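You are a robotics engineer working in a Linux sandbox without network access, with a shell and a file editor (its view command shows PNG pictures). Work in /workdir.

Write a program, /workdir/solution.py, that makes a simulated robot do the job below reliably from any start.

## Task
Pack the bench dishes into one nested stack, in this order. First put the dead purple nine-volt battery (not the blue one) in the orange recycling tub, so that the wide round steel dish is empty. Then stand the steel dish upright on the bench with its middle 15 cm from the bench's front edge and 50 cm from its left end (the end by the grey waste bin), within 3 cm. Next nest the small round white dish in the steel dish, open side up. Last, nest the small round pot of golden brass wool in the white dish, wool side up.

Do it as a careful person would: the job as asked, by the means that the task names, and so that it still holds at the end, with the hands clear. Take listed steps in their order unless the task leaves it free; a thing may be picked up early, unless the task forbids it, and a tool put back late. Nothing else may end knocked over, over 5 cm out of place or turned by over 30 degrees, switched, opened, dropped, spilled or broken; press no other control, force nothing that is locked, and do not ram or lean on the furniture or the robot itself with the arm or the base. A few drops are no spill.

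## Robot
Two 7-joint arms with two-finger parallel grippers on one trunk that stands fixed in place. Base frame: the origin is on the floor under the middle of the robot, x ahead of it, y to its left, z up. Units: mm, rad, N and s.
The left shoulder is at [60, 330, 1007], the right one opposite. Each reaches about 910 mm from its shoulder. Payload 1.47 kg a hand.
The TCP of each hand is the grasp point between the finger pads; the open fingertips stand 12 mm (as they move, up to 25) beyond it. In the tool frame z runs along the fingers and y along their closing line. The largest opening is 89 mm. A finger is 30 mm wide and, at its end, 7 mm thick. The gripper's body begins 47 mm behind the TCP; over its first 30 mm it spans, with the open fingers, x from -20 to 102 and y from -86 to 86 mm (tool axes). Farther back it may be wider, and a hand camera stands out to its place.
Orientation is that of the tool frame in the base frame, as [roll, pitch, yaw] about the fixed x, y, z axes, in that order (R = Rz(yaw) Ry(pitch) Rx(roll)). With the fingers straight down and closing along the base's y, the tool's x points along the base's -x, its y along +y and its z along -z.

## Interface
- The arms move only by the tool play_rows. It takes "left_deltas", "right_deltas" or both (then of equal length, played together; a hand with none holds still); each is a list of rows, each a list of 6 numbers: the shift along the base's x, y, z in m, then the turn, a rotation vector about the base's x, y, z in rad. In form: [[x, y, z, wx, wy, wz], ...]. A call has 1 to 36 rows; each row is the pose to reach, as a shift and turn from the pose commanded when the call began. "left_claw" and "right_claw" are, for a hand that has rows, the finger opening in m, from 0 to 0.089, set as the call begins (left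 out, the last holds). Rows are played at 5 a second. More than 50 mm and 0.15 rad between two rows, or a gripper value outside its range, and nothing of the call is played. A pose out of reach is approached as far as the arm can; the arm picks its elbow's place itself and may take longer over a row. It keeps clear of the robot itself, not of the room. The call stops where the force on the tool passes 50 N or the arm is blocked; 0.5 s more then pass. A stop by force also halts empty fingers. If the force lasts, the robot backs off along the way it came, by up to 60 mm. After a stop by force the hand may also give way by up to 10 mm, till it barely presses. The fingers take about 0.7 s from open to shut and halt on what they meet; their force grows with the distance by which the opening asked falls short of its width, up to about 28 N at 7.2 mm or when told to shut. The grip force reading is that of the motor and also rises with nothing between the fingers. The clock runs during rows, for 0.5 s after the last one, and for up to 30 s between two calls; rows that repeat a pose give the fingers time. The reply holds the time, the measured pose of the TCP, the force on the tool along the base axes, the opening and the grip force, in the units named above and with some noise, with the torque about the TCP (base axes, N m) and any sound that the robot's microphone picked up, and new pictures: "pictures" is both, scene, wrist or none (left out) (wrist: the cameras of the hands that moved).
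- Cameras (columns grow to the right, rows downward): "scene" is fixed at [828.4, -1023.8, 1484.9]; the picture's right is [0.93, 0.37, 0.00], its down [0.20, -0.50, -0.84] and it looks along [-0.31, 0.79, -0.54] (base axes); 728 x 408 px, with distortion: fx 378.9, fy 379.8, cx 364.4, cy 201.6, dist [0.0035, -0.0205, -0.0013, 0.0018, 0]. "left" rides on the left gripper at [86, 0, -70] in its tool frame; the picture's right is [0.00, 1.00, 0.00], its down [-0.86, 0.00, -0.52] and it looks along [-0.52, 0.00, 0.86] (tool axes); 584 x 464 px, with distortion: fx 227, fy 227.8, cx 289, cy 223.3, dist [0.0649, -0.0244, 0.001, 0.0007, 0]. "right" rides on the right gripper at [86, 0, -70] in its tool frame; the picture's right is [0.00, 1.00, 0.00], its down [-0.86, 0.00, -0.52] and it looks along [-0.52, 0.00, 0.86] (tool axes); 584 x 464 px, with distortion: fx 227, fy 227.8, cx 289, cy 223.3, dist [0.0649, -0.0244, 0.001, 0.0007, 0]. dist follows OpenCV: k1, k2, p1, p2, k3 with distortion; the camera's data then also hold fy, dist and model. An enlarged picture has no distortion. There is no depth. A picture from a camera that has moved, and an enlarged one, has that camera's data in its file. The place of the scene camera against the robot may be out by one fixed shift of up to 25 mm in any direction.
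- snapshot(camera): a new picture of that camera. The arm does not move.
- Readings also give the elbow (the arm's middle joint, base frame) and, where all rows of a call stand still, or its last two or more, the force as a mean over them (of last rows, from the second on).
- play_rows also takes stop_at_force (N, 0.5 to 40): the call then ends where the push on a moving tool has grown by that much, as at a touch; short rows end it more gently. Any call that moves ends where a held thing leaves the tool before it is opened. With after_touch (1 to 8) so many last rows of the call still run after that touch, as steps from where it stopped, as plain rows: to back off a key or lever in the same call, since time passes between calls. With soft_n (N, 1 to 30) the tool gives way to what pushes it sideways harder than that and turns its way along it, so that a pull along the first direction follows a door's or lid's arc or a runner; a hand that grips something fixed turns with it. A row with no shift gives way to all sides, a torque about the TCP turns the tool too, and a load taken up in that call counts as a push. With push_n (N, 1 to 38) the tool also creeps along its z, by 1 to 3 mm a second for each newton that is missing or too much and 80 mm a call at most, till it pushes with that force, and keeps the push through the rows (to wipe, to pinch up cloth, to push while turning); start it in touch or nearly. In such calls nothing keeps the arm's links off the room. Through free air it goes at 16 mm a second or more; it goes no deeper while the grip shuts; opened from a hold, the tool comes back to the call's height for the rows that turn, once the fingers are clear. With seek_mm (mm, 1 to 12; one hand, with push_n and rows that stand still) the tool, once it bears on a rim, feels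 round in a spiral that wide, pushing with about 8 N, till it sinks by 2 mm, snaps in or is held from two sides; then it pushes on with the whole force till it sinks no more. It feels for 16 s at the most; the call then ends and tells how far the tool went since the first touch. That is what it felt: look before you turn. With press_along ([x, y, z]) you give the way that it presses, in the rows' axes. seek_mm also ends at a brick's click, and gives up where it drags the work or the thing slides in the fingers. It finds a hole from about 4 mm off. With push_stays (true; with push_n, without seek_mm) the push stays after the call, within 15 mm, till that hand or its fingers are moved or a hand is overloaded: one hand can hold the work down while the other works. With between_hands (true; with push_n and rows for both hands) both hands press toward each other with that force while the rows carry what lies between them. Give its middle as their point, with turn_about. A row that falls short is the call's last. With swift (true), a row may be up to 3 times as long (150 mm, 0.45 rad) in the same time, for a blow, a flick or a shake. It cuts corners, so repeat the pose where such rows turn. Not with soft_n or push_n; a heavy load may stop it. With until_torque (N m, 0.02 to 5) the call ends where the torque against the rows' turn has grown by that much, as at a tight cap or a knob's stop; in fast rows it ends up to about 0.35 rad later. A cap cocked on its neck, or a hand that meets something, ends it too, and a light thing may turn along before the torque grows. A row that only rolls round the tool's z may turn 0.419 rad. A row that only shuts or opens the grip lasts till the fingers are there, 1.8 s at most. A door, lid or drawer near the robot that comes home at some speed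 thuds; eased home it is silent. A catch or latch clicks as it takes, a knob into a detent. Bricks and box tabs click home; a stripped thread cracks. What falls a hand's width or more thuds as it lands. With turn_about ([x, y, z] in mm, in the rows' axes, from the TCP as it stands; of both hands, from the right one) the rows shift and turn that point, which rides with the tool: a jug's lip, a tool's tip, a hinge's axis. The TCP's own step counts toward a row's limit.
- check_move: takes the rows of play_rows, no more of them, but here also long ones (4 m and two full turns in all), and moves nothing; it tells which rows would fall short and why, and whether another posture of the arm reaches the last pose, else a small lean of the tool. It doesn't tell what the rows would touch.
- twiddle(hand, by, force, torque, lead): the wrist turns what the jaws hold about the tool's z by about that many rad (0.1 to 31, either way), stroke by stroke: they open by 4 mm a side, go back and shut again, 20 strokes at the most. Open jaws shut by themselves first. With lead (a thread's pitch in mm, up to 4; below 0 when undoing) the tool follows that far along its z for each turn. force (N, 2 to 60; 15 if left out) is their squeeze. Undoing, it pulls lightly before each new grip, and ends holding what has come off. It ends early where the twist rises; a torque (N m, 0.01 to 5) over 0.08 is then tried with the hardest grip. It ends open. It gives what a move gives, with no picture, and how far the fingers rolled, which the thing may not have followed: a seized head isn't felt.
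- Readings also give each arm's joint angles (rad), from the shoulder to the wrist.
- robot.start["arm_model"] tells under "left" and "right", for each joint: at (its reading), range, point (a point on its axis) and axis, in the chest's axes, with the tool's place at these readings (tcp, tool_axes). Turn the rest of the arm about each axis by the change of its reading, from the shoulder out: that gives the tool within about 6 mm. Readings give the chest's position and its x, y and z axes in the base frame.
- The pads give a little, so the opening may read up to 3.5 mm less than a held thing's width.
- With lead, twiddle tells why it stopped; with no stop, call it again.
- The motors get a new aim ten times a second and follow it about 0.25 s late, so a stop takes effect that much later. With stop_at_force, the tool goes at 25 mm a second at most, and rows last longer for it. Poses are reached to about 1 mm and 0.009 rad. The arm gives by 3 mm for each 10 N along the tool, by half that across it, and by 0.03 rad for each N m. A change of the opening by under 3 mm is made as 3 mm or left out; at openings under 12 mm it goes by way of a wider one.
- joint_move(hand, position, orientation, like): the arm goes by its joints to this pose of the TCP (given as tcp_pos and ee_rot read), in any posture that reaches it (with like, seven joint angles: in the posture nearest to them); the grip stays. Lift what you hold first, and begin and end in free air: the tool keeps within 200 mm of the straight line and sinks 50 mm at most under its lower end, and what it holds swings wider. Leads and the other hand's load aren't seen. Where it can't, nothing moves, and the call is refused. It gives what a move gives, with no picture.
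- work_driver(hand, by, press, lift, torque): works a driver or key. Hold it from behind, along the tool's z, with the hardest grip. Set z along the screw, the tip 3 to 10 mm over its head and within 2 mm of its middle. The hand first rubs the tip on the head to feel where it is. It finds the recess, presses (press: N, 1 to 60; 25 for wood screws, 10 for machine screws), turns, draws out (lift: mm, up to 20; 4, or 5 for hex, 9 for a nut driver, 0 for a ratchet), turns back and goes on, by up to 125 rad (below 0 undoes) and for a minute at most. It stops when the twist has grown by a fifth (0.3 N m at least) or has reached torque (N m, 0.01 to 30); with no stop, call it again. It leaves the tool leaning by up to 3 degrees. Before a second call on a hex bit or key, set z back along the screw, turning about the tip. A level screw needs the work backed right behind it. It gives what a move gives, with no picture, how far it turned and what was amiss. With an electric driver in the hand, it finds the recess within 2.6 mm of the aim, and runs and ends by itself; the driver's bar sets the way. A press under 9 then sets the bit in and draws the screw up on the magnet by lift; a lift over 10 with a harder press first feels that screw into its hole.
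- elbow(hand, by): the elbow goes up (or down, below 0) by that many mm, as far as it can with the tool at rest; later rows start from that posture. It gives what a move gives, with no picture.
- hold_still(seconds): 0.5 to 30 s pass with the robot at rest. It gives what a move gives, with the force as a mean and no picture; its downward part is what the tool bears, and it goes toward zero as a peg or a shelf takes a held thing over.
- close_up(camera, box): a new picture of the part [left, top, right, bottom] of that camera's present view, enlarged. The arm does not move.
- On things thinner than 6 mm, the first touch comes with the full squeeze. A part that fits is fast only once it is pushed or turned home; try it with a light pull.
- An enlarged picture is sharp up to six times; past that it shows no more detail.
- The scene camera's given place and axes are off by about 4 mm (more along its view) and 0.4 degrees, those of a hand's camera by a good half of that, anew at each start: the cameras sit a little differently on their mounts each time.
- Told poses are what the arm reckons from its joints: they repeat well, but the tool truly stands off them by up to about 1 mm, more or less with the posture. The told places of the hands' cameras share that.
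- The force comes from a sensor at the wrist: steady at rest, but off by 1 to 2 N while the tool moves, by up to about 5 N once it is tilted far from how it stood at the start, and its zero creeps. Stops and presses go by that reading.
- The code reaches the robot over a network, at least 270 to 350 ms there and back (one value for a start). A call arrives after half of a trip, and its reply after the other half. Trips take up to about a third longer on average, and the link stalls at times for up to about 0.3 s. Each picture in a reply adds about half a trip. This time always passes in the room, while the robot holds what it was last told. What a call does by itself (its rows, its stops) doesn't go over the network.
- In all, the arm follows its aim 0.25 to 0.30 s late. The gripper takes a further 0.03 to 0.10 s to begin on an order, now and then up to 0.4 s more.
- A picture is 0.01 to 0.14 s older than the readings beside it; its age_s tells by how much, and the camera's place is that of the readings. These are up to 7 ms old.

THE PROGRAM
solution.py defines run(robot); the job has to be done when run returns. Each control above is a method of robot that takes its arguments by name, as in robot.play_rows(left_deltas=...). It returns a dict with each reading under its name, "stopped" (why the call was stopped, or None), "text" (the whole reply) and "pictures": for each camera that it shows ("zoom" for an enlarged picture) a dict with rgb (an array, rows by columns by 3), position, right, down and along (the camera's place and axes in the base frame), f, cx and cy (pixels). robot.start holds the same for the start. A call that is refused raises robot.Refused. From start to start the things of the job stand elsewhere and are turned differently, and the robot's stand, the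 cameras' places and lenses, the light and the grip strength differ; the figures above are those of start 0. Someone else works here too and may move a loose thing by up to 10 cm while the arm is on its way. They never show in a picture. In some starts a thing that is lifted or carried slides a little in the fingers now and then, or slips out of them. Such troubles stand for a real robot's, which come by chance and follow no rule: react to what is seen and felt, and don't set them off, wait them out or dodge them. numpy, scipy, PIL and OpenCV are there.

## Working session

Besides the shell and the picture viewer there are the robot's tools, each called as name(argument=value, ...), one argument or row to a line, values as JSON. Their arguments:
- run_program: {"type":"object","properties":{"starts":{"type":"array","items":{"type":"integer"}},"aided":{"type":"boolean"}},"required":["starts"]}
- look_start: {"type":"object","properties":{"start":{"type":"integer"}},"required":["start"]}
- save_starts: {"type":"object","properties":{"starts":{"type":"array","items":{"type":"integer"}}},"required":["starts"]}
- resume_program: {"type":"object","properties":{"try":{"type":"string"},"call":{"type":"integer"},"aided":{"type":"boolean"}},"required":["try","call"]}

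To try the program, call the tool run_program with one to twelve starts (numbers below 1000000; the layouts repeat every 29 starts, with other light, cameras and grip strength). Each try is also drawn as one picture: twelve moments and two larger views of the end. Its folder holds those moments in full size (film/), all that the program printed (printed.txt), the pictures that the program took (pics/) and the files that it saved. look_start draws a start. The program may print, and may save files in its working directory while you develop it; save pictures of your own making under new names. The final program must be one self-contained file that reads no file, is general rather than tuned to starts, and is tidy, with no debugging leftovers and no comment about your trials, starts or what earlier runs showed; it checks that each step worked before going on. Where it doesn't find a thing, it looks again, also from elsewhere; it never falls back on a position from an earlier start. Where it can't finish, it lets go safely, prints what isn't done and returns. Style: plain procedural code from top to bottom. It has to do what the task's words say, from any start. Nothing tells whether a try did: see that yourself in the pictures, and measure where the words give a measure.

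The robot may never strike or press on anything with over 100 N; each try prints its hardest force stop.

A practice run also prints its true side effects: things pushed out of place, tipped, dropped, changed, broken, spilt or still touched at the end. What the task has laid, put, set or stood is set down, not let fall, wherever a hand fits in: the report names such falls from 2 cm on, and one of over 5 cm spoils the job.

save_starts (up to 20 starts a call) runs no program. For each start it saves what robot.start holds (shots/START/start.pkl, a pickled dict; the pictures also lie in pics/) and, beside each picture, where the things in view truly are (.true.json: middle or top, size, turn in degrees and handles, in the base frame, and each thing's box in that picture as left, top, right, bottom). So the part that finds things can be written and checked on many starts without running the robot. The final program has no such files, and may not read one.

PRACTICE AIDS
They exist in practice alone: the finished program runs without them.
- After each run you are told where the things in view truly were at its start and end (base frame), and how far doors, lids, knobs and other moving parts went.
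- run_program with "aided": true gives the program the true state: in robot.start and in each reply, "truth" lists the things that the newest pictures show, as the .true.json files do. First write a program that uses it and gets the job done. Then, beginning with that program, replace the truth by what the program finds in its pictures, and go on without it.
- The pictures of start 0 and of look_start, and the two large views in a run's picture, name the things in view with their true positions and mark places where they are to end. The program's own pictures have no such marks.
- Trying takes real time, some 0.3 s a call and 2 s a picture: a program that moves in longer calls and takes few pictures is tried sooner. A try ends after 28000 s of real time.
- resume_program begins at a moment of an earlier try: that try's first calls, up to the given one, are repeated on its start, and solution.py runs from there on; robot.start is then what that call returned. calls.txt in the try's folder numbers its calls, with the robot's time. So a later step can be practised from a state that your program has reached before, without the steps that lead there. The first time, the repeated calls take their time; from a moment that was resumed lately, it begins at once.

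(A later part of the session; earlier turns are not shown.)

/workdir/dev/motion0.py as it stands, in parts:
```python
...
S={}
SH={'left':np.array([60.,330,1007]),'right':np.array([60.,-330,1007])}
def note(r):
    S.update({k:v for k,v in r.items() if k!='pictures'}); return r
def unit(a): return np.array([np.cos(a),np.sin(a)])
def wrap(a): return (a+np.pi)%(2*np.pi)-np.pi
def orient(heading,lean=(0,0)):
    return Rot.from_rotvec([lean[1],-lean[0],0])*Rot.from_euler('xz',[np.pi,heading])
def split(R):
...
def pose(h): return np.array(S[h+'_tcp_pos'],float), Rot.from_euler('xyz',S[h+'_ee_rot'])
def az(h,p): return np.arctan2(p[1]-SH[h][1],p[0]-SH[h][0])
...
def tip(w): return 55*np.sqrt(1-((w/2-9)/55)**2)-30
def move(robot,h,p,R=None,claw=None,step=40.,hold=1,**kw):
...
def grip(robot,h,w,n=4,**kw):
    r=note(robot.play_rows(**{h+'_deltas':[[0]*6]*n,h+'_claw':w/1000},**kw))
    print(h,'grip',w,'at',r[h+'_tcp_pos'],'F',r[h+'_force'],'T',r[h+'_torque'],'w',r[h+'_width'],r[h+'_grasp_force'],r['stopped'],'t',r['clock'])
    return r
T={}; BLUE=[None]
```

View /tmp/a.png

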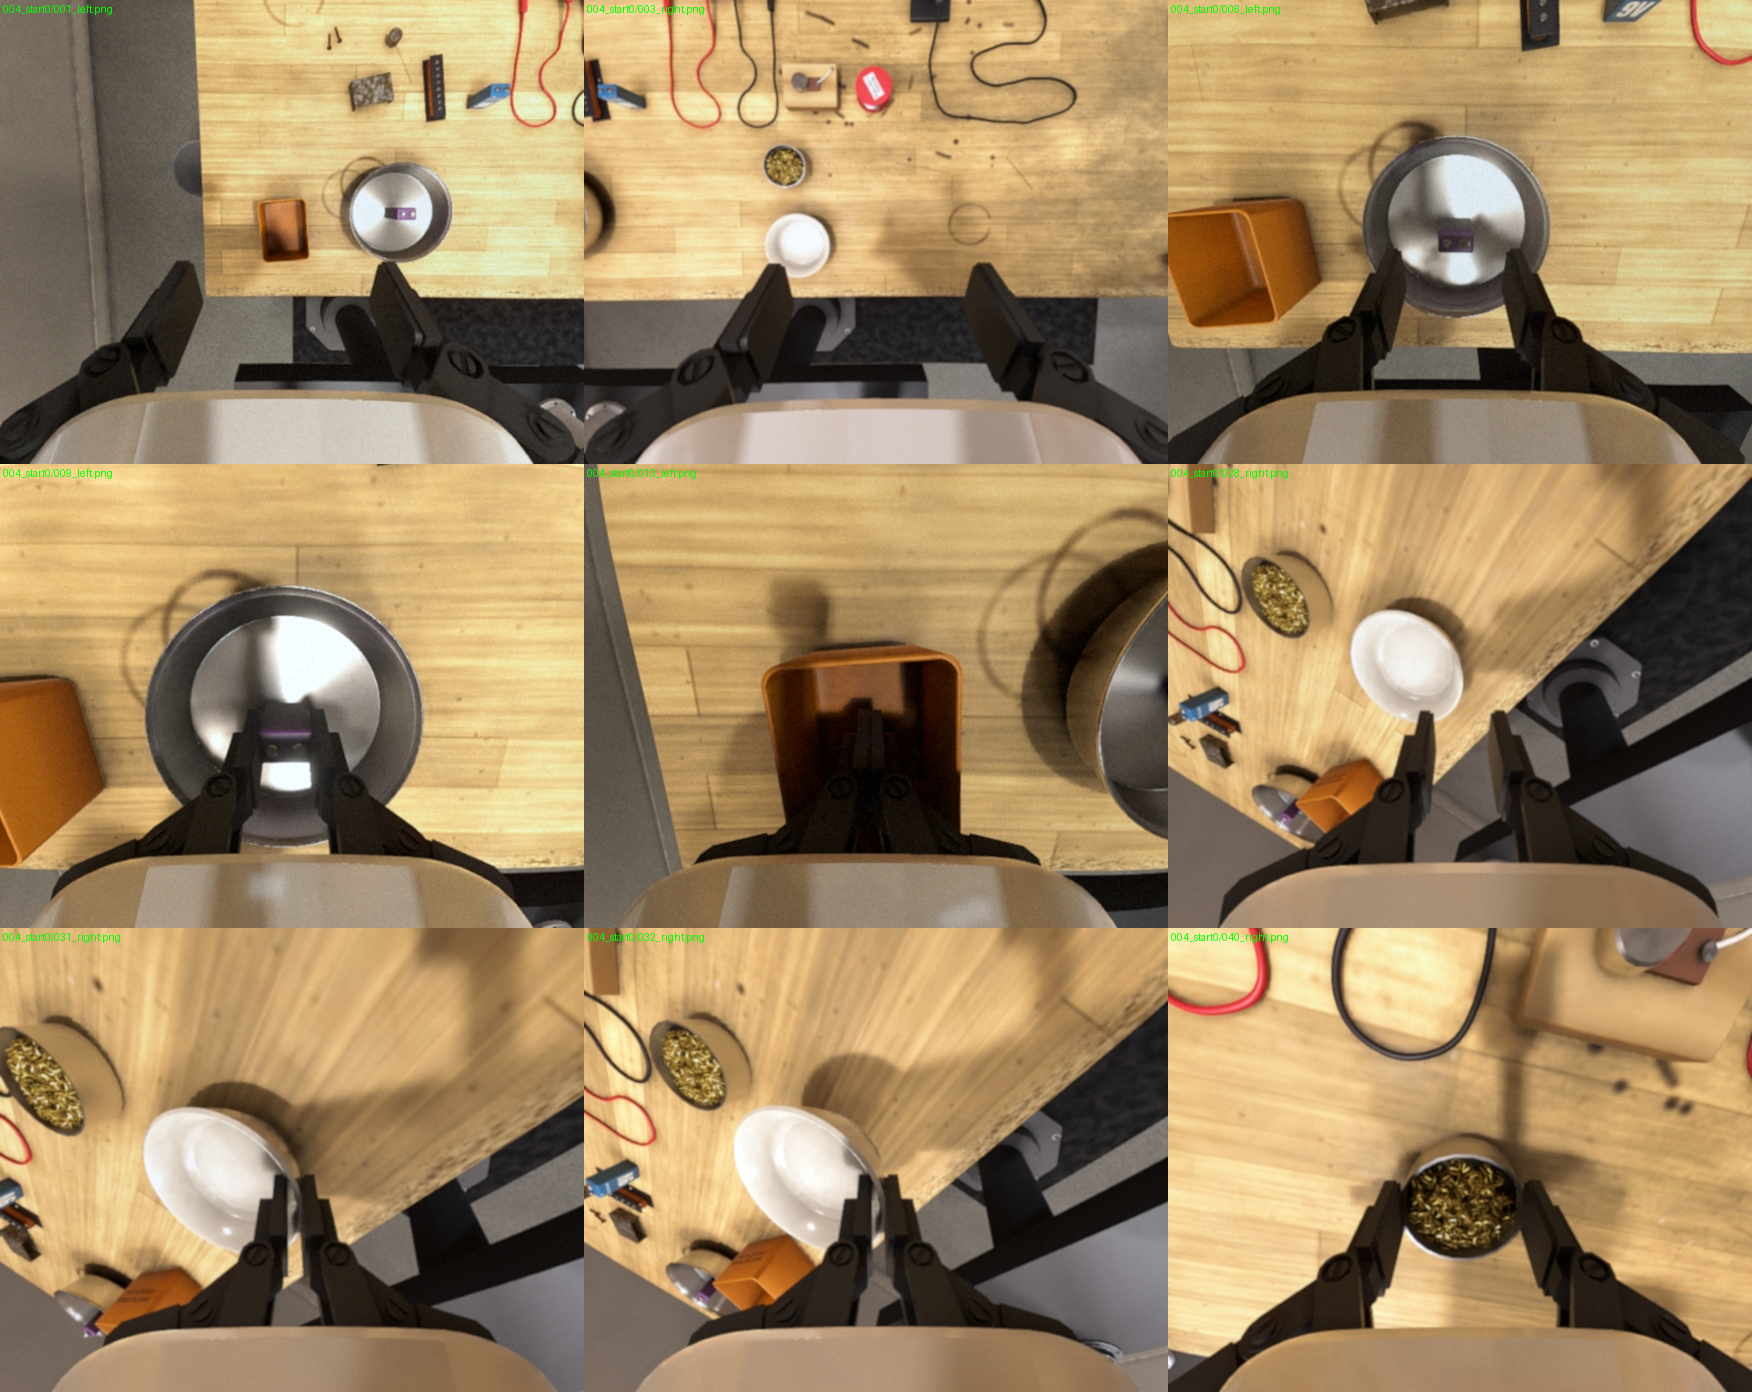

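```bash
cd /workdir; python3 - <<'E'
s=open('dev/motion0.py').read()
s=s.replace("""def note(r):
""","""LOG=[]
def note(r):
    import pickle
    if r.get('pictures') and r.get('truth'):
        LOG.append(1); pickle.dump({k:v for k,v in r.items() if k!='arm_model'},open('rec_%03d.pkl'%len(LOG),'wb'))
""")
open('dev/motion0.py','w').write(s)
E
cat dev/motion0.py > solution.py; cat >> solution.py <<'E'
def C(n): return np.array(T[n]['centre'])
def held(h): return S[h+'_width']>0.7 and not (S['stopped'] and 'left the tool' in S['stopped'])
def up(robot,h,z=1060):
    p=pose(h)[0]; R=pose(h)[1]
    move(robot,h,np.r_[p[:2],p[2]+30],step=15,pictures='both')
    a=az(h,p); move(robot,h,np.r_[p[:2]-30*unit(a),z],orient(a,.4*unit(a)),pictures='both')
def battery(robot):
    h='left'; b=C('nine volt battery'); tub=C('battery recycling tub')
    if T['nine volt battery']['tilt']>5: print('TIPPED'); return True
    R=orient(0,(.3,0)); z=R.apply([0,0,1.])
    move(robot,h,np.r_[b[:2],b[2]+60]-z*tip(26),R,claw=55,pictures='wrist')
    if np.linalg.norm(C('nine volt battery')-b)>4: print('MOVED'); return False
    g=np.r_[b[:2],b[2]-1]-z*tip(26)
    move(robot,h,g,R,stop_at_force=5,pictures='wrist')
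    if np.linalg.norm(C('nine volt battery')-b)>4: print('MOVED'); up(robot,h); return False
    grip(robot,h,0,pictures='wrist')
    move(robot,h,np.r_[g[:2],1022],R,step=15,pictures='wrist')
    if not held(h): print('LOST'); up(robot,h); return False
    tub=C('battery recycling tub')
    a=az(h,tub); a+=np.clip((np.radians(T['battery recycling tub']['yaw']+90)-a+np.pi/2)%np.pi-np.pi/2,-.6,.6); R2=orient(a,.3*unit(a)); z2=R2.apply([0,0,1.])
    g2=np.r_[tub[:2],937]-z2*tip(26)
    move(robot,h,g2+[0,0,62],R2,step=20,pictures='both')
    if not held(h): print('LOST'); up(robot,h); return False
    if np.linalg.norm(C('battery recycling tub')-tub)>4:
        print('MOVED'); tub=C('battery recycling tub'); g2=np.r_[tub[:2],937]-z2*tip(26); move(robot,h,g2+[0,0,62],R2,step=20,pictures='both')
    r=move(robot,h,g2+[0,0,-15],R2,step=4,stop_at_force=3,pictures='both')
    grip(robot,h,32,pictures='wrist')
    move(robot,h,g2+[0,0,50],R2,step=15,pictures='wrist')
    up(robot,h); return True
def dish(robot,h,name,dest,rad,top,sl,depth,lift,low,opening):
    s=C(name); phi=np.pi+az(h,(s[:2]+dest())/2); u=unit(phi)
    R=orient(phi+np.pi/2,-u*sl); z=R.apply([0,0,1.])
    off=np.r_[u*rad,top]+z*(depth-24.5)
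    move(robot,h,np.r_[s[:2],0]+off-z*70,R,claw=34,pictures='wrist')
    if np.linalg.norm(C(name)-s)>4: print('MOVED'); return False
    move(robot,h,np.r_[s[:2],0]+off,R,stop_at_force=5,pictures='wrist')
    if np.linalg.norm(C(name)-s)>4: print('MOVED'); up(robot,h); return False
    grip(robot,h,0,pictures='both')
    move(robot,h,np.r_[s[:2],lift]+off,R,step=10,pictures='both')
    if not held(h): print('LOST'); up(robot,h); return False
    move(robot,h,np.r_[dest(),lift]+off,R,step=20,pictures='both')
    if not held(h): print('LOST'); up(robot,h); return False
    move(robot,h,np.r_[dest(),low]+off,R,step=3,stop_at_force=3,pictures='both')
    grip(robot,h,opening,pictures='both')
    move(robot,h,pose(h)[0]-z*40,R,step=15,pictures='wrist')
    up(robot,h); return True
def pot(robot):
    h='right'; p=C('brass wool pot'); w=C('oil dish')
    a=az(h,p); R=orient(a,.15*unit(a)); z=R.apply([0,0,1.]); D=12
    move(robot,h,np.r_[p[:2],926-D]-z*tip(64)+[0,0,70],R,claw=89,pictures='wrist')
    if np.linalg.norm(C('brass wool pot')-p)>4: print('MOVED'); return False
    move(robot,h,np.r_[p[:2],926-D]-z*tip(64),R,stop_at_force=5,pictures='wrist')
    if np.linalg.norm(C('brass wool pot')-p)>4: print('MOVED'); up(robot,h); return False
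    grip(robot,h,0,pictures='both')
    move(robot,h,np.r_[p[:2],926-D+58]-z*tip(64),R,step=10,pictures='both')
    if not held(h): print('LOST'); up(robot,h); return False
    a=az(h,w); R=orient(a,.15*unit(a)); z=R.apply([0,0,1.])
    move(robot,h,np.r_[w[:2],926-D+58]-z*tip(64),R,step=20,pictures='both')
    if not held(h): print('LOST'); up(robot,h); return False
    move(robot,h,np.r_[w[:2],926-D+10]-z*tip(64),R,step=3,stop_at_force=3,pictures='both')
    grip(robot,h,68,pictures='both')
    move(robot,h,pose(h)[0]+[0,0,30],R,step=10,pictures='both')
    up(robot,h); return True
def run(robot):
    note(robot.start)
    for t in robot.start['truth']: T.setdefault(t['name'],t)
    BLUE[0]=C('parts dish')+[170,-125,3]
    goal=C('parts dish')[:2]+[0,-190]
    for h,y in (('left',330),('right',-330)):
        r=move(robot,h,[530,y,1180],orient(0,(.45,0)),pictures='wrist')
    print('== battery')
    for k in range(3):
        if battery(robot): break
    print('== steel')
    for k in range(3):
        if dish(robot,'left','parts dish',lambda:goal,71.5,941,.26,20,20,-8,24): break
    move(robot,'left',[500,330,1150],orient(0,(.4,0)),pictures='wrist')
    print('== white')
    for k in range(3):
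        if dish(robot,'right','oil dish',lambda:C('parts dish')[:2],48.5,932,.40,16,54,5,14): break
    print('== pot')
    for k in range(3):
        if pot(robot): break
E
```

```text
(no output)
```

run_program(
  starts=[0,2,4,5,7,8],
  aided=true,
)

```text
start 0: the program ran to its end; ended at 144 s after 49 calls; force stops 0; side effects: none; picture: runs/005_start0/film.png
truly, at the start (base frame, mm): nine volt battery middle [590.0, 160.0, 938.0], turned -90.0 degrees; battery recycling tub middle [566.0, 334.0, 930.0], turned -176.0 degrees; parts dish middle [590.0, 160.0, 921.0], turned -90.0 degrees; bare bench front top [590.0, -120.0, 900.0], turned -90.0 degrees; oil dish middle [540.0, -210.0, 916.0], turned 145.0 degrees; brass wool pot middle [662.0, -193.0, 913.0], turned -161.0 degrees
truly, at the end (base frame, mm): nine volt battery middle [565.0, 335.0, 928.0], turned -124.0 degrees; battery recycling tub middle [567.0, 338.0, 930.0], turned -177.0 degrees; parts dish middle [588.0, -29.0, 921.0], turned -91.0 degrees; bare bench front top [590.0, -120.0, 900.0], turned -90.0 degrees; oil dish middle [587.0, -29.0, 930.0], turned 145.0 degrees; brass wool pot middle [587.0, -29.0, 934.0], turned -143.0 degrees; nine volt battery middle [760.0, 35.0, 924.0], turned -90.0 degrees; red probe lead middle [803.0, -56.0, 903.0]; spare pickup middle [780.0, 100.0, 908.0], turned -82.0 degrees; black probe lead middle [805.0, -152.0, 903.0]; wiring block middle [780.0, -235.0, 916.0], turned -90.0 degrees; grimy bridge cover middle [775.0, 200.0, 908.0], turned -78.0 degrees; solder spool middle [770.0, -330.0, 917.0], turned -150.0 degrees; grimy knob middle [850.0, 170.0, 910.0], turned -90.0 degrees; red test probe middle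 [946.0, -25.0, 905.0], turned -90.0 degrees; black test probe middle [946.0, -178.0, 905.0], turned -90.0 degrees
truly, parts that move: cleaner start button slides from 0 (shut) to 3 (open) mm: -0 at the start, -0 to -0 on the way, -0 at the end; meter dial turns from 0 (shut) to 100 (open) degrees: 0 at the start, 0 to 0 on the way, 0 at the end
2 F [-0.2, 0.5, 0.1] T [-0.06, -0.01, -0.04] w 14.4 0.1 j [0.227, -0.063, 0.318, 2.089, -0.056, 0.719, 1.758] None t 112.6
right to [ 500.1  -69.8 1060. ] d 427 at [500.5, -70.3, 1059.4] Rerr 0.004 F [-0.2, 0.5, 0.0] T [-0.07, -0.02, -0.04] w 14.4 0.0 j [0.353, -0.192, 0.168, 2.119, 0.051, 0.808, -0.035] None t 116.8
== pot
right to [ 659.1 -193.7 1003.7] d 552 at [658.9, -193.8, 1003.5] Rerr 0.005 F [-0.3, 0.4, 0.1] T [-0.05, -0.03, -0.03] w 88.8 0.1 j [0.204, 0.36, 0.021, 1.51, -0.003, 1.122, -0.002] None t 119.4
right to [ 659.1 -193.7  933.7] d 527 at [659.1, -193.4, 933.2] Rerr 0.002 F [-0.3, 0.3, 0.1] T [-0.04, -0.03, -0.01] w 88.8 0.1 j [0.208, 0.401, 0.021, 1.651, -0.01, 0.939, 0.009] None t 123.5
right grip 0 at [658.9, -193.3, 933.8] F [-0.3, 0.3, 0.1] T [-0.06, -0.03, -0.01] w 63.6 27.7 None t 125.8
right to [ 659.1 -193.7  991.7] d 547 at [659.3, -193.8, 991.9] Rerr 0.001 F [-0.2, 0.3, -1.3] T [-0.03, 0.0, -0.02] w 63.6 28.3 j [0.204, 0.365, 0.023, 1.538, -0.009, 1.091, 0.007] None t 128.4
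       brass wool pot [662.0, -194.0, 971.0] -161.0 0 [958.0, 984.0]
right to [584.4 -30.5 991.7] d 538 at [584.2, -30.3, 991.5] Rerr 0.006 F [0.0, 0.2, -1.4] T [-0.02, 0.01, -0.02] w 63.6 27.3 j [0.391, 0.328, 0.155, 1.593, -0.063, 1.075, 0.045] None t 131.6
       brass wool pot [587.0, -29.0, 971.0] -144.0 0 [957.0, 984.0]
right to [584.4 -30.5 943.7] d 520 at [584.7, -30.0, 957.9] Rerr 0.004 F [0.7, 0.6, 0.4] T [0.0, 0.11, -0.03] w 63.6 27.4 j [0.387, 0.351, 0.155, 1.658, -0.066, 0.988, 0.04] stopped in row 14 (right hand): the force on the tool changed by as much as was asked; the commanded pose now lies on the row's line, as far along as the tool got t 135.7
       brass wool pot [588.0, -29.0, 937.0] -144.0 0 [924.0, 950.0]
right grip 68 at [584.5, -30.0, 958.0] F [0.1, 0.1, 0.1] T [-0.01, 0.03, -0.02] w 67.7 0.0 None t 137.7
right to [584.5 -30.  988. ] d 537 at [584.5, -30.3, 988.3] Rerr 0.003 F [0.0, 0.3, 0.1] T [-0.04, 0.0, -0.02] w 68.4 0.0 j [0.386, 0.332, 0.159, 1.597, -0.061, 1.066, 0.035] None t 139.8
       brass wool pot [587.0, -29.0, 934.0] -143.0 0 [921.0, 947.0]
right to [ 584.5  -30.3 1018.3] d 549 at [584.5, -30.4, 1018.1] Rerr 0.0 F [0.4, 0.6, 0.1] T [-0.08, 0.06, -0.03] w 68.4 0.0 j [0.386, 0.321, 0.161, 1.527, -0.058, 1.148, 0.031] None t 141.6
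right to [ 558.5  -45.2 1060. ] d 479 at [558.4, -45.4, 1059.7] Rerr 0.005 F [0.1, 0.5, -0.1] T [-0.07, 0.03, -0.03] w 68.4 0.1 j [0.356, 0.021, 0.164, 1.892, 0.0, 0.826, 0.002] None t 143.5

start 2: the program ran to its end; ended at 129 s after 43 calls; force stops 0; side effects: none; picture: runs/005_start2/film.png
truly, at the start (base frame, mm): nine volt battery middle [590.0, 110.0, 938.0], turned -90.0 degrees; battery recycling tub middle [500.0, 359.0, 930.0], turned 64.0 degrees; parts dish middle [590.0, 110.0, 921.0], turned -90.0 degrees; bare bench front top [590.0, -170.0, 900.0], turned -90.0 degrees; oil dish middle [571.0, -235.0, 916.0], turned 154.0 degrees; brass wool pot middle [530.0, -361.0, 913.0], turned 11.0 degrees
truly, at the end (base frame, mm): nine volt battery middle [500.0, 358.0, 928.0], turned -116.0 degrees; battery recycling tub middle [501.0, 359.0, 930.0], turned 64.0 degrees; parts dish middle [587.0, -79.0, 921.0], turned -90.0 degrees; bare bench front top [590.0, -170.0, 900.0], turned -90.0 degrees; oil dish middle [586.0, -82.0, 930.0], turned 153.0 degrees; brass wool pot middle [585.0, -82.0, 934.0], turned 40.0 degrees; nine volt battery middle [760.0, -15.0, 924.0], turned -90.0 degrees; red probe lead middle [803.0, -105.0, 903.0]; spare pickup middle [780.0, 50.0, 908.0], turned -82.0 degrees; black probe lead middle [805.0, -202.0, 903.0]; wiring block middle [780.0, -285.0, 916.0], turned -90.0 degrees; grimy bridge cover middle [775.0, 150.0, 908.0], turned -78.0 degrees; solder spool middle [770.0, -380.0, 917.0], turned -150.0 degrees; grimy knob middle [850.0, 120.0, 910.0], turned -90.0 degrees; red test probe middle [946.0, -75.0, 905.0], turned -90.0 degrees; black test probe middle [946.0, -228.0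, 905.0], turned -90.0 degrees
truly, parts that move: cleaner start button slides from 0 (shut) to 3 (open) mm: -0 at the start, -0 to -0 on the way, -0 at the end
3.6 0.1 j [0.382, -0.141, 0.094, 2.178, -0.077, 0.71, 1.77] None t 97.8
right to [ 495.9 -114.2 1060. ] d 407 at [496.0, -114.8, 1060.4] Rerr 0.004 F [0.1, -0.2, -0.1] T [0.01, 0.03, 0.01] w 13.6 0.0 j [0.557, -0.274, -0.091, 2.197, -0.035, 0.815, 0.028] None t 101.8
== pot
right to [ 527.  -360.8 1003.7] d 424 at [526.1, -361.8, 1003.1] Rerr 0.008 F [0.2, 0.0, 0.0] T [-0.01, 0.04, 0.0] w 88.8 0.0 j [0.283, -0.143, -0.333, 2.122, -0.054, 1.012, 0.042] None t 104.7
right to [ 527.  -360.8  933.7] d 390 at [527.6, -360.0, 933.2] Rerr 0.006 F [0.4, 0.0, 0.0] T [-0.01, 0.07, 0.02] w 88.8 0.0 j [0.276, -0.07, -0.333, 2.26, -0.04, 0.796, 0.033] None t 108.7
right grip 0 at [527.7, -360.0, 933.7] F [0.3, 0.1, 0.1] T [0.0, 0.05, 0.01] w 63.9 20.1 None t 110.8
right to [ 527.  -360.8  991.7] d 417 at [526.9, -361.0, 991.6] Rerr 0.004 F [0.2, 0.0, -1.5] T [-0.01, 0.03, 0.0] w 63.9 20.0 j [0.271, -0.138, -0.323, 2.154, -0.051, 0.969, 0.038] None t 113.4
       brass wool pot [529.0, -361.0, 971.0] 11.0 0 [958.0, 984.0]
right to [583.3 -82.3 991.7] d 515 at [583.3, -81.7, 991.6] Rerr 0.007 F [0.1, -0.1, -1.5] T [0.02, 0.02, 0.02] w 63.9 20.0 j [0.576, 0.237, -0.148, 1.719, 0.042, 1.033, -0.03] None t 117.8
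       brass wool pot [586.0, -81.0, 971.0] 41.0 0 [958.0, 984.0]
right to [583.3 -82.3 943.7] d 497 at [583.2, -82.6, 958.2] Rerr 0.004 F [0.8, 0.2, -0.2] T [-0.06, -0.02, 0.04] w 63.9 20.5 j [0.569, 0.265, -0.143, 1.775, 0.049, 0.956, -0.037] stopped in row 13 (right hand): the force on the tool changed by as much as was asked; the commanded pose now lies on the row's line, as far along as the tool got t 121.5
       brass wool pot [586.0, -82.0, 937.0] 41.0 0 [924.0, 951.0]
right grip 68 at [583.3, -82.6, 958.2] F [0.5, 0.2, -0.2] T [-0.01, 0.01, 0.01] w 67.6 0.1 None t 123.6
right to [583.3 -82.6 988.2] d 514 at [583.3, -82.6, 988.3] Rerr 0.004 F [0.0, 0.0, -0.2] T [-0.01, -0.01, 0.01] w 68.3 0.1 j [0.567, 0.244, -0.141, 1.717, 0.042, 1.037, -0.031] None t 125.5
       oil dish [586.0, -82.0, 930.0] 153.0 0 [914.0, 946.0]
       brass wool pot [585.0, -82.0, 934.0] 40.0 0 [921.0, 947.0]
right to [ 583.3  -82.6 1018.3] d 528 at [583.5, -82.4, 1018.5] Rerr 0.001 F [0.0, -0.1, 0.0] T [0.0, 0.0, 0.0] w 68.3 0.1 j [0.564, 0.23, -0.138, 1.648, 0.038, 1.119, -0.028] None t 127.3
right to [ 556.2  -95.4 1060. ] d 458 at [556.0, -95.1, 1059.3] Rerr 0.005 F [0.2, 0.0, 0.0] T [-0.02, 0.04, 0.0] w 68.3 0.0 j [0.579, -0.063, -0.133, 1.988, -0.016, 0.813, 0.017] None t 129.0

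start 4: the program ran to its end; ended at 132 s after 43 calls; force stops 0; side effects: none; picture: runs/005_start4/film.png
truly, at the start (base frame, mm): nine volt battery middle [590.0, 160.0, 938.0], turned -90.0 degrees; battery recycling tub middle [639.0, 325.0, 930.0], turned 112.0 degrees; parts dish middle [590.0, 160.0, 921.0], turned -90.0 degrees; bare bench front top [590.0, -120.0, 900.0], turned -90.0 degrees; oil dish middle [528.0, -181.0, 916.0], turned -84.0 degrees; brass wool pot middle [536.0, -483.0, 913.0], turned 113.0 degrees
truly, at the end (base frame, mm): nine volt battery middle [639.0, 325.0, 928.0], turned -68.0 degrees; battery recycling tub middle [639.0, 325.0, 930.0], turned 112.0 degrees; parts dish middle [588.0, -27.0, 921.0], turned -91.0 degrees; bare bench front top [590.0, -120.0, 900.0], turned -90.0 degrees; oil dish middle [587.0, -28.0, 930.0], turned -82.0 degrees; brass wool pot middle [588.0, -28.0, 934.0], turned 162.0 degrees; nine volt battery middle [760.0, 35.0, 924.0], turned -90.0 degrees; red probe lead middle [803.0, -55.0, 903.0]; spare pickup middle [780.0, 100.0, 908.0], turned -82.0 degrees; black probe lead middle [805.0, -152.0, 903.0]; wiring block middle [780.0, -235.0, 916.0], turned -90.0 degrees; grimy bridge cover middle [775.0, 200.0, 908.0], turned -78.0 degrees; solder spool middle [770.0, -330.0, 917.0], turned -150.0 degrees; grimy knob middle [850.0, 170.0, 910.0], turned -90.0 degrees; red test probe middle [946.0, -25.0, 905.0], turned -90.0 degrees; black test probe middle [946.0, -178.0, 905.0], turned -90.0 degrees
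truly, parts that move: ultrasonic cleaner lid turns from 0 (shut) to 98 (open) degrees: -0 at the start, -0 to -0 on the way, -0 at the end
19] None t 97.3
right to [ 501.   -69.8 1060. ] d 427 at [501.3, -70.4, 1060.8] Rerr 0.004 F [0.2, 0.1, -0.1] T [-0.01, 0.03, 0.0] w 14.4 0.1 j [0.414, -0.185, 0.11, 2.11, 0.03, 0.817, -0.026] None t 101.3
== pot
right to [ 533.2 -482.1 1003.7] d 448 at [533.0, -481.9, 1003.3] Rerr 0.003 F [0.1, 0.1, 0.1] T [-0.03, 0.03, 0.0] w 88.8 0.0 j [-0.01, -0.044, -0.295, 2.025, -0.017, 1.011, 0.014] None t 105.0
right to [ 533.2 -482.1  933.7] d 417 at [532.9, -481.9, 933.9] Rerr 0.002 F [0.6, 0.3, 0.0] T [-0.04, 0.1, -0.01] w 88.8 0.1 j [-0.016, 0.024, -0.297, 2.155, 0.007, 0.813, -0.003] None t 109.0
right grip 0 at [533.0, -481.9, 934.2] F [0.6, 0.5, 0.0] T [-0.04, 0.09, 0.0] w 63.6 27.9 None t 111.3
right to [ 533.2 -482.1  991.7] d 442 at [533.2, -482.3, 991.3] Rerr 0.007 F [0.8, 0.3, -1.8] T [-0.04, 0.12, -0.01] w 63.6 27.9 j [-0.017, -0.037, -0.293, 2.051, -0.005, 0.974, 0.003] None t 113.9
       brass wool pot [536.0, -483.0, 970.0] 113.0 1 [957.0, 984.0]
right to [585.4 -28.5 991.7] d 540 at [585.0, -27.8, 991.5] Rerr 0.002 F [0.3, 0.1, -1.9] T [0.0, 0.06, 0.01] w 63.6 27.3 j [0.403, 0.333, 0.141, 1.583, -0.052, 1.077, 0.033] None t 119.9
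       brass wool pot [588.0, -26.0, 971.0] 160.0 0 [957.0, 984.0]
right to [585.4 -28.5 943.7] d 522 at [586.5, -28.9, 958.3] Rerr 0.002 F [0.4, 0.0, -1.7] T [0.02, 0.08, 0.01] w 63.6 27.4 j [0.4, 0.356, 0.14, 1.648, -0.058, 0.99, 0.035] stopped in row 14 (right hand): the force on the tool changed by as much as was asked; the commanded pose now lies on the row's line, as far along as the tool got t 123.8
       oil dish [588.0, -28.0, 930.0] -82.0 0 [914.0, 946.0]
       brass wool pot [589.0, -27.0, 937.0] 160.0 0 [924.0, 950.0]
right grip 68 at [585.4, -28.7, 957.8] F [0.5, -0.3, -0.3] T [0.04, 0.06, 0.01] w 67.7 0.1 None t 126.1
right to [585.4 -28.7 987.8] d 538 at [585.4, -28.7, 987.6] Rerr 0.006 F [0.3, 0.0, -0.3] T [0.01, 0.05, 0.01] w 68.1 0.0 j [0.403, 0.34, 0.141, 1.585, -0.061, 1.073, 0.037] None t 128.1
       oil dish [587.0, -28.0, 930.0] -82.0 0 [914.0, 946.0]
       brass wool pot [588.0, -28.0, 934.0] 162.0 0 [921.0, 947.0]
right to [ 585.4  -28.7 1017.6] d 551 at [585.7, -28.8, 1017.8] Rerr 0.002 F [0.2, -0.2, -0.5] T [0.03, 0.03, 0.01] w 68.1 0.1 j [0.403, 0.328, 0.143, 1.515, -0.058, 1.154, 0.035] None t 129.9
right to [ 559.4  -43.6 1060. ] d 480 at [558.9, -43.8, 1060.3] Rerr 0.003 F [0.8, 0.2, 0.3] T [-0.02, 0.13, 0.01] w 68.1 0.0 j [0.375, 0.026, 0.148, 1.885, -0.007, 0.829, 0.005] None t 131.7

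start 5: the program ran to its end; ended at 136 s after 43 calls; force stops 0; side effects: none; picture: runs/005_start5/film.png
truly, at the start (base frame, mm): nine volt battery middle [540.0, 210.0, 938.0], turned -90.0 degrees; battery recycling tub middle [615.0, 377.0, 930.0], turned -144.0 degrees; parts dish middle [540.0, 210.0, 921.0], turned -90.0 degrees; bare bench front top [540.0, -70.0, 900.0], turned -90.0 degrees; oil dish middle [468.0, -163.0, 916.0], turned -93.0 degrees; brass wool pot middle [475.0, -495.0, 913.0], turned 50.0 degrees
truly, at the end (base frame, mm): nine volt battery middle [614.0, 379.0, 928.0], turned -120.0 degrees; battery recycling tub middle [615.0, 378.0, 930.0], turned -144.0 degrees; parts dish middle [537.0, 22.0, 921.0], turned -89.0 degrees; bare bench front top [540.0, -70.0, 900.0], turned -90.0 degrees; oil dish middle [533.0, 19.0, 930.0], turned -94.0 degrees; brass wool pot middle [534.0, 18.0, 934.0], turned 111.0 degrees; nine volt battery middle [710.0, 85.0, 924.0], turned -90.0 degrees; red probe lead middle [753.0, -6.0, 903.0]; spare pickup middle [730.0, 150.0, 908.0], turned -82.0 degrees; black probe lead middle [755.0, -102.0, 903.0]; wiring block middle [730.0, -185.0, 916.0], turned -90.0 degrees; grimy bridge cover middle [725.0, 250.0, 908.0], turned -78.0 degrees; solder spool middle [720.0, -280.0, 917.0], turned -150.0 degrees; rusty screw middle [801.0, 315.0, 903.0], turned -90.0 degrees; grimy knob middle [800.0, 220.0, 910.0], turned -90.0 degrees; rusty screw middle [810.0, 303.0, 903.0], turned -70.0 degrees
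truly, parts that move: cleaner start button slides from 0 (shut) to 3 (open) mm: -0 at the start, -0 to -0 on the way, -0 at the end
99.3
right to [ 454.8  -30.5 1060. ] d 414 at [454.5, -30.2, 1060.2] Rerr 0.004 F [-0.1, -0.1, 0.8] T [-0.03, 0.02, -0.01] w 14.4 0.0 j [0.168, -0.267, 0.44, 2.162, 0.168, 0.824, -0.117] None t 103.4
== pot
right to [ 472.2 -493.9 1003.7] d 403 at [472.4, -494.7, 1003.2] Rerr 0.004 F [0.0, 0.0, 0.6] T [0.0, 0.0, -0.02] w 88.7 0.0 j [-0.314, -0.22, -0.061, 2.211, -0.014, 0.998, 0.007] None t 107.2
right to [ 472.2 -493.9  933.7] d 368 at [471.8, -493.4, 933.8] Rerr 0.004 F [-0.1, 0.2, 0.5] T [-0.05, 0.01, -0.02] w 88.7 0.0 j [-0.312, -0.15, -0.065, 2.347, -0.014, 0.794, 0.016] None t 111.3
right grip 0 at [472.0, -493.6, 934.2] F [-0.2, 0.0, 0.6] T [-0.02, 0.01, 0.0] w 64.1 27.5 None t 113.6
right to [ 472.2 -493.9  991.7] d 397 at [472.7, -493.7, 991.6] Rerr 0.007 F [0.0, 0.0, -1.1] T [-0.02, 0.01, -0.02] w 64.1 27.6 j [-0.309, -0.208, -0.066, 2.231, -0.014, 0.974, 0.007] None t 116.3
       brass wool pot [476.0, -495.0, 970.0] 51.0 0 [957.0, 984.0]
right to [532.6  18.2 991.7] d 522 at [532.6, 18.6, 991.3] Rerr 0.007 F [0.0, -0.1, -1.0] T [-0.01, 0.01, 0.0] w 64.1 28.1 j [0.202, 0.298, 0.501, 1.672, -0.171, 1.061, 0.119] None t 123.0
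       brass wool pot [535.0, 20.0, 969.0] 110.0 0 [955.0, 982.0]
right to [532.6  18.2 943.7] d 504 at [533.2, 18.5, 958.0] Rerr 0.001 F [-0.3, 0.1, 0.6] T [-0.03, -0.01, -0.02] w 64.1 27.7 j [0.206, 0.325, 0.49, 1.735, -0.188, 0.976, 0.122] stopped in row 13 (right hand): the force on the tool changed by as much as was asked; the commanded pose now lies on the row's line, as far along as the tool got t 126.9
       oil dish [536.0, 20.0, 930.0] -93.0 0 [914.0, 946.0]
       brass wool pot [536.0, 20.0, 935.0] 111.0 0 [922.0, 948.0]
right grip 68 at [533.2, 18.5, 958.2] F [0.2, 0.4, 0.9] T [-0.04, 0.01, -0.01] w 67.7 0.1 None t 129.5
right to [533.2  18.5 988.2] d 522 at [532.8, 18.3, 988.1] Rerr 0.001 F [0.1, 0.1, 0.6] T [-0.03, 0.04, 0.0] w 68.0 0.0 j [0.204, 0.3, 0.496, 1.677, -0.169, 1.052, 0.108] None t 131.6
       oil dish [533.0, 19.0, 930.0] -94.0 0 [914.0, 946.0]
       brass wool pot [534.0, 18.0, 934.0] 111.0 0 [921.0, 947.0]
right to [ 532.8   18.3 1018.1] d 534 at [532.8, 18.0, 1017.9] Rerr 0.0 F [-0.2, 0.2, 0.7] T [-0.03, -0.01, -0.02] w 68.0 0.0 j [0.208, 0.286, 0.499, 1.611, -0.157, 1.133, 0.099] None t 133.5
right to [5.086e+02 5.000e-01 1.060e+03] d 465 at [508.4, 0.2, 1059.8] Rerr 0.007 F [-0.3, 0.3, 1.1] T [-0.08, 0.0, -0.02] w 68.0 0.0 j [0.126, -0.038, 0.503, 1.953, 0.019, 0.824, -0.017] None t 135.4

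start 7: the program ran to its end; ended at 132 s after 43 calls; force stops 0; side effects: none; picture: runs/005_start7/film.png
truly, at the start (base frame, mm): nine volt battery middle [640.0, 210.0, 938.0], turned -90.0 degrees; battery recycling tub middle [765.0, 425.0, 930.0], turned 120.0 degrees; parts dish middle [640.0, 210.0, 921.0], turned -90.0 degrees; bare bench front top [640.0, -70.0, 900.0], turned -90.0 degrees; oil dish middle [613.0, -173.0, 916.0], turned -95.0 degrees; brass wool pot middle [656.0, -378.0, 913.0], turned 125.0 degrees
truly, at the end (base frame, mm): nine volt battery middle [765.0, 425.0, 928.0], turned -60.0 degrees; battery recycling tub middle [765.0, 425.0, 930.0], turned 120.0 degrees; parts dish middle [638.0, 21.0, 921.0], turned -90.0 degrees; bare bench front top [640.0, -70.0, 900.0], turned -90.0 degrees; oil dish middle [636.0, 18.0, 930.0], turned -96.0 degrees; brass wool pot middle [636.0, 19.0, 934.0], turned 161.0 degrees; nine volt battery middle [810.0, 85.0, 924.0], turned -90.0 degrees; red probe lead middle [853.0, -6.0, 903.0]; spare pickup middle [830.0, 150.0, 908.0], turned -82.0 degrees; black probe lead middle [855.0, -102.0, 903.0]; wiring block middle [830.0, -185.0, 916.0], turned -90.0 degrees; grimy bridge cover middle [825.0, 250.0, 908.0], turned -78.0 degrees; solder spool middle [820.0, -280.0, 917.0], turned -150.0 degrees; grimy knob middle [900.0, 220.0, 910.0], turned -90.0 degrees; black test probe middle [996.0, -128.0, 905.0], turned -90.0 degrees
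truly, parts that move: ultrasonic cleaner lid turns from 0 (shut) to 98 (open) degrees: -0 at the start, -0 to -0 on the way, -0 at the end; cleaner start button slides from 0 (shut) to 3 (open) mm: -0 at the start, -0 to -0 on the way, -0 at the end
0.1 j [0.454, 0.166, 0.131, 1.822, -0.12, 0.764, 1.796] None t 98.8
right to [ 551.   -22.5 1060. ] d 483 at [551.3, -22.7, 1060.4] Rerr 0.004 F [-0.8, 0.4, 0.2] T [-0.05, -0.11, -0.04] w 14.4 0.0 j [0.333, 0.045, 0.229, 1.861, -0.01, 0.841, 0.003] None t 102.8
== pot
right to [ 653.  -377.8 1003.7] d 535 at [652.3, -378.1, 1002.7] Rerr 0.003 F [-0.5, 0.1, -0.2] T [-0.02, -0.08, 0.0] w 88.9 0.0 j [-0.009, 0.286, -0.086, 1.616, 0.031, 1.089, -0.024] None t 106.1
right to [ 653.  -377.8  933.7] d 509 at [653.2, -377.4, 934.4] Rerr 0.004 F [-0.2, 0.0, 0.0] T [0.0, -0.04, 0.0] w 88.9 0.1 j [-0.009, 0.335, -0.082, 1.745, 0.038, 0.909, -0.028] None t 110.1
right grip 0 at [653.3, -377.2, 934.3] F [-0.2, 0.3, 0.0] T [-0.04, -0.08, 0.0] w 64.0 21.9 None t 112.4
right to [ 653.  -377.8  991.7] d 530 at [653.0, -378.4, 991.7] Rerr 0.006 F [-0.1, 0.1, -1.9] T [-0.01, -0.02, 0.0] w 64.0 21.3 j [-0.009, 0.295, -0.086, 1.635, 0.031, 1.063, -0.016] None t 115.0
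       brass wool pot [656.0, -379.0, 970.0] 124.0 0 [957.0, 984.0]
right to [634.4  18.5 991.7] d 601 at [633.9, 18.9, 991.6] Rerr 0.008 F [-0.3, 0.1, -1.6] T [-0.01, -0.04, 0.0] w 64.0 21.6 j [0.426, 0.597, 0.182, 1.196, -0.108, 1.201, 0.056] None t 120.3
       brass wool pot [637.0, 20.0, 970.0] 160.0 1 [957.0, 984.0]
right to [634.4  18.5 943.7] d 585 at [635.7, 18.4, 957.5] Rerr 0.002 F [-0.7, 0.4, 0.5] T [-0.1, -0.11, -0.01] w 64.0 21.9 j [0.426, 0.618, 0.176, 1.257, -0.115, 1.127, 0.059] stopped in row 14 (right hand): the force on the tool changed by as much as was asked; the commanded pose now lies on the row's line, as far along as the tool got t 124.1
       brass wool pot [638.0, 20.0, 936.0] 160.0 0 [923.0, 949.0]
right grip 68 at [634.4, 18.4, 957.9] F [-0.7, -0.2, 0.7] T [-0.03, -0.04, 0.0] w 67.5 0.0 None t 126.3
right to [634.4  18.4 987.9] d 599 at [634.7, 18.7, 987.5] Rerr 0.002 F [-0.3, 0.0, -0.1] T [0.0, -0.06, -0.01] w 67.9 0.0 j [0.429, 0.609, 0.178, 1.185, -0.112, 1.208, 0.056] None t 128.3
       oil dish [636.0, 18.0, 930.0] -96.0 0 [914.0, 946.0]
       brass wool pot [636.0, 19.0, 934.0] 161.0 0 [921.0, 947.0]
right to [ 634.7   18.7 1017.5] d 611 at [634.5, 18.5, 1018.2] Rerr 0.0 F [-0.3, 0.2, 0.0] T [-0.02, -0.05, 0.0] w 67.9 0.1 j [0.436, 0.616, 0.18, 1.086, -0.112, 1.299, 0.052] None t 130.1
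right to [ 609.1    3.1 1060. ] d 538 at [608.8, 2.6, 1058.9] Rerr 0.003 F [-0.6, 0.5, 0.1] T [-0.06, -0.08, -0.04] w 67.9 0.1 j [0.372, 0.264, 0.199, 1.592, -0.068, 0.895, 0.042] None t 132.0

start 8: the program ran to its end; ended at 132 s after 43 calls; force stops 0; side effects: none; picture: runs/005_start8/film.png
truly, at the start (base frame, mm): nine volt battery middle [590.0, 110.0, 938.0], turned -90.0 degrees; battery recycling tub middle [574.0, 246.0, 930.0], turned -87.0 degrees; parts dish middle [590.0, 110.0, 921.0], turned -90.0 degrees; bare bench front top [590.0, -170.0, 900.0], turned -90.0 degrees; oil dish middle [535.0, -237.0, 916.0], turned 20.0 degrees; brass wool pot middle [529.0, -433.0, 913.0], turned 74.0 degrees
truly, at the end (base frame, mm): nine volt battery middle [576.0, 246.0, 928.0], turned -87.0 degrees; battery recycling tub middle [575.0, 246.0, 930.0], turned -87.0 degrees; parts dish middle [587.0, -77.0, 921.0], turned -90.0 degrees; bare bench front top [590.0, -170.0, 900.0], turned -90.0 degrees; oil dish middle [584.0, -78.0, 930.0], turned 20.0 degrees; brass wool pot middle [584.0, -79.0, 934.0], turned 111.0 degrees; nine volt battery middle [760.0, -15.0, 924.0], turned -90.0 degrees; red probe lead middle [803.0, -106.0, 903.0]; spare pickup middle [780.0, 50.0, 908.0], turned -82.0 degrees; black probe lead middle [805.0, -202.0, 903.0]; wiring block middle [780.0, -285.0, 916.0], turned -90.0 degrees; grimy bridge cover middle [775.0, 150.0, 908.0], turned -78.0 degrees; solder spool middle [770.0, -380.0, 917.0], turned -150.0 degrees; grimy knob middle [850.0, 120.0, 910.0], turned -90.0 degrees; red test probe middle [946.0, -75.0, 905.0], turned -90.0 degrees; black test probe middle [946.0,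 -228.0, 905.0], turned -90.0 degrees
truly, parts that move: cleaner start button slides from 0 (shut) to 3 (open) mm: -0 at the start, -0 to -0 on the way, -0 at the end
, -0.138, 0.084, 2.176, -0.063, 0.705, 1.754] None t 97.4
right to [ 497.5 -111.9 1060. ] d 409 at [497.6, -111.6, 1059.9] Rerr 0.004 F [0.7, -1.1, -0.2] T [0.17, 0.05, 0.09] w 13.5 0.1 j [0.559, -0.265, -0.087, 2.189, -0.035, 0.813, 0.023] None t 101.5
== pot
right to [ 526.1 -432.4 1003.7] d 431 at [525.5, -432.4, 1003.7] Rerr 0.006 F [-0.1, -0.6, 0.2] T [0.09, -0.03, 0.02] w 88.5 0.0 j [0.204, -0.119, -0.401, 2.094, -0.061, 1.007, 0.051] None t 104.8
right to [ 526.1 -432.4  933.7] d 398 at [526.7, -432.2, 933.5] Rerr 0.006 F [-0.1, -0.7, 0.3] T [0.1, -0.04, 0.03] w 88.5 0.0 j [0.194, -0.04, -0.408, 2.225, -0.016, 0.803, 0.014] None t 108.9
right grip 0 at [526.9, -432.1, 933.8] F [-0.1, -0.8, 0.2] T [0.1, -0.03, 0.05] w 64.0 27.9 None t 111.1
right to [ 526.1 -432.4  991.7] d 425 at [525.8, -432.7, 992.0] Rerr 0.007 F [-0.1, -0.6, -1.5] T [0.08, -0.03, 0.02] w 64.0 27.6 j [0.192, -0.108, -0.393, 2.119, -0.058, 0.976, 0.037] None t 113.8
       brass wool pot [528.0, -433.0, 971.0] 74.0 0 [958.0, 985.0]
right to [583.3 -79.3 991.7] d 516 at [583.0, -79.4, 991.2] Rerr 0.01 F [0.1, -0.9, -1.3] T [0.13, 0.0, 0.03] w 64.0 27.4 j [0.562, 0.239, -0.131, 1.717, 0.045, 1.031, -0.028] None t 118.8
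       brass wool pot [585.0, -78.0, 970.0] 112.0 0 [957.0, 984.0]
right to [583.3 -79.3 943.7] d 498 at [583.8, -79.3, 958.0] Rerr 0.004 F [0.1, -0.4, -1.3] T [0.05, -0.01, 0.02] w 64.0 28.1 j [0.559, 0.271, -0.126, 1.766, 0.044, 0.96, -0.028] stopped in row 13 (right hand): the force on the tool changed by as much as was asked; the commanded pose now lies on the row's line, as far along as the tool got t 122.7
       brass wool pot [586.0, -79.0, 937.0] 112.0 0 [924.0, 951.0]
right grip 68 at [583.2, -78.8, 958.4] F [0.1, -0.6, 0.1] T [0.11, 0.0, 0.03] w 67.2 0.0 None t 125.3
right to [583.2 -78.8 988.4] d 515 at [583.0, -79.2, 987.9] Rerr 0.003 F [0.0, -0.5, 0.0] T [0.08, -0.02, 0.02] w 67.5 0.2 j [0.559, 0.246, -0.126, 1.714, 0.033, 1.033, -0.021] None t 127.3
       oil dish [584.0, -78.0, 930.0] 20.0 0 [914.0, 946.0]
       brass wool pot [584.0, -79.0, 934.0] 111.0 0 [921.0, 947.0]
right to [ 583.   -79.2 1017.9] d 528 at [583.4, -79.0, 1018.1] Rerr 0.0 F [-0.2, -0.5, 0.0] T [0.07, -0.05, 0.03] w 67.5 0.0 j [0.557, 0.234, -0.122, 1.644, 0.03, 1.117, -0.019] None t 129.2
right to [ 555.9  -92.2 1060. ] d 459 at [555.4, -92.5, 1059.8] Rerr 0.005 F [0.6, -0.8, -0.3] T [0.11, 0.05, 0.07] w 67.5 0.0 j [0.565, -0.063, -0.117, 1.986, -0.007, 0.813, 0.005] None t 131.0
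```

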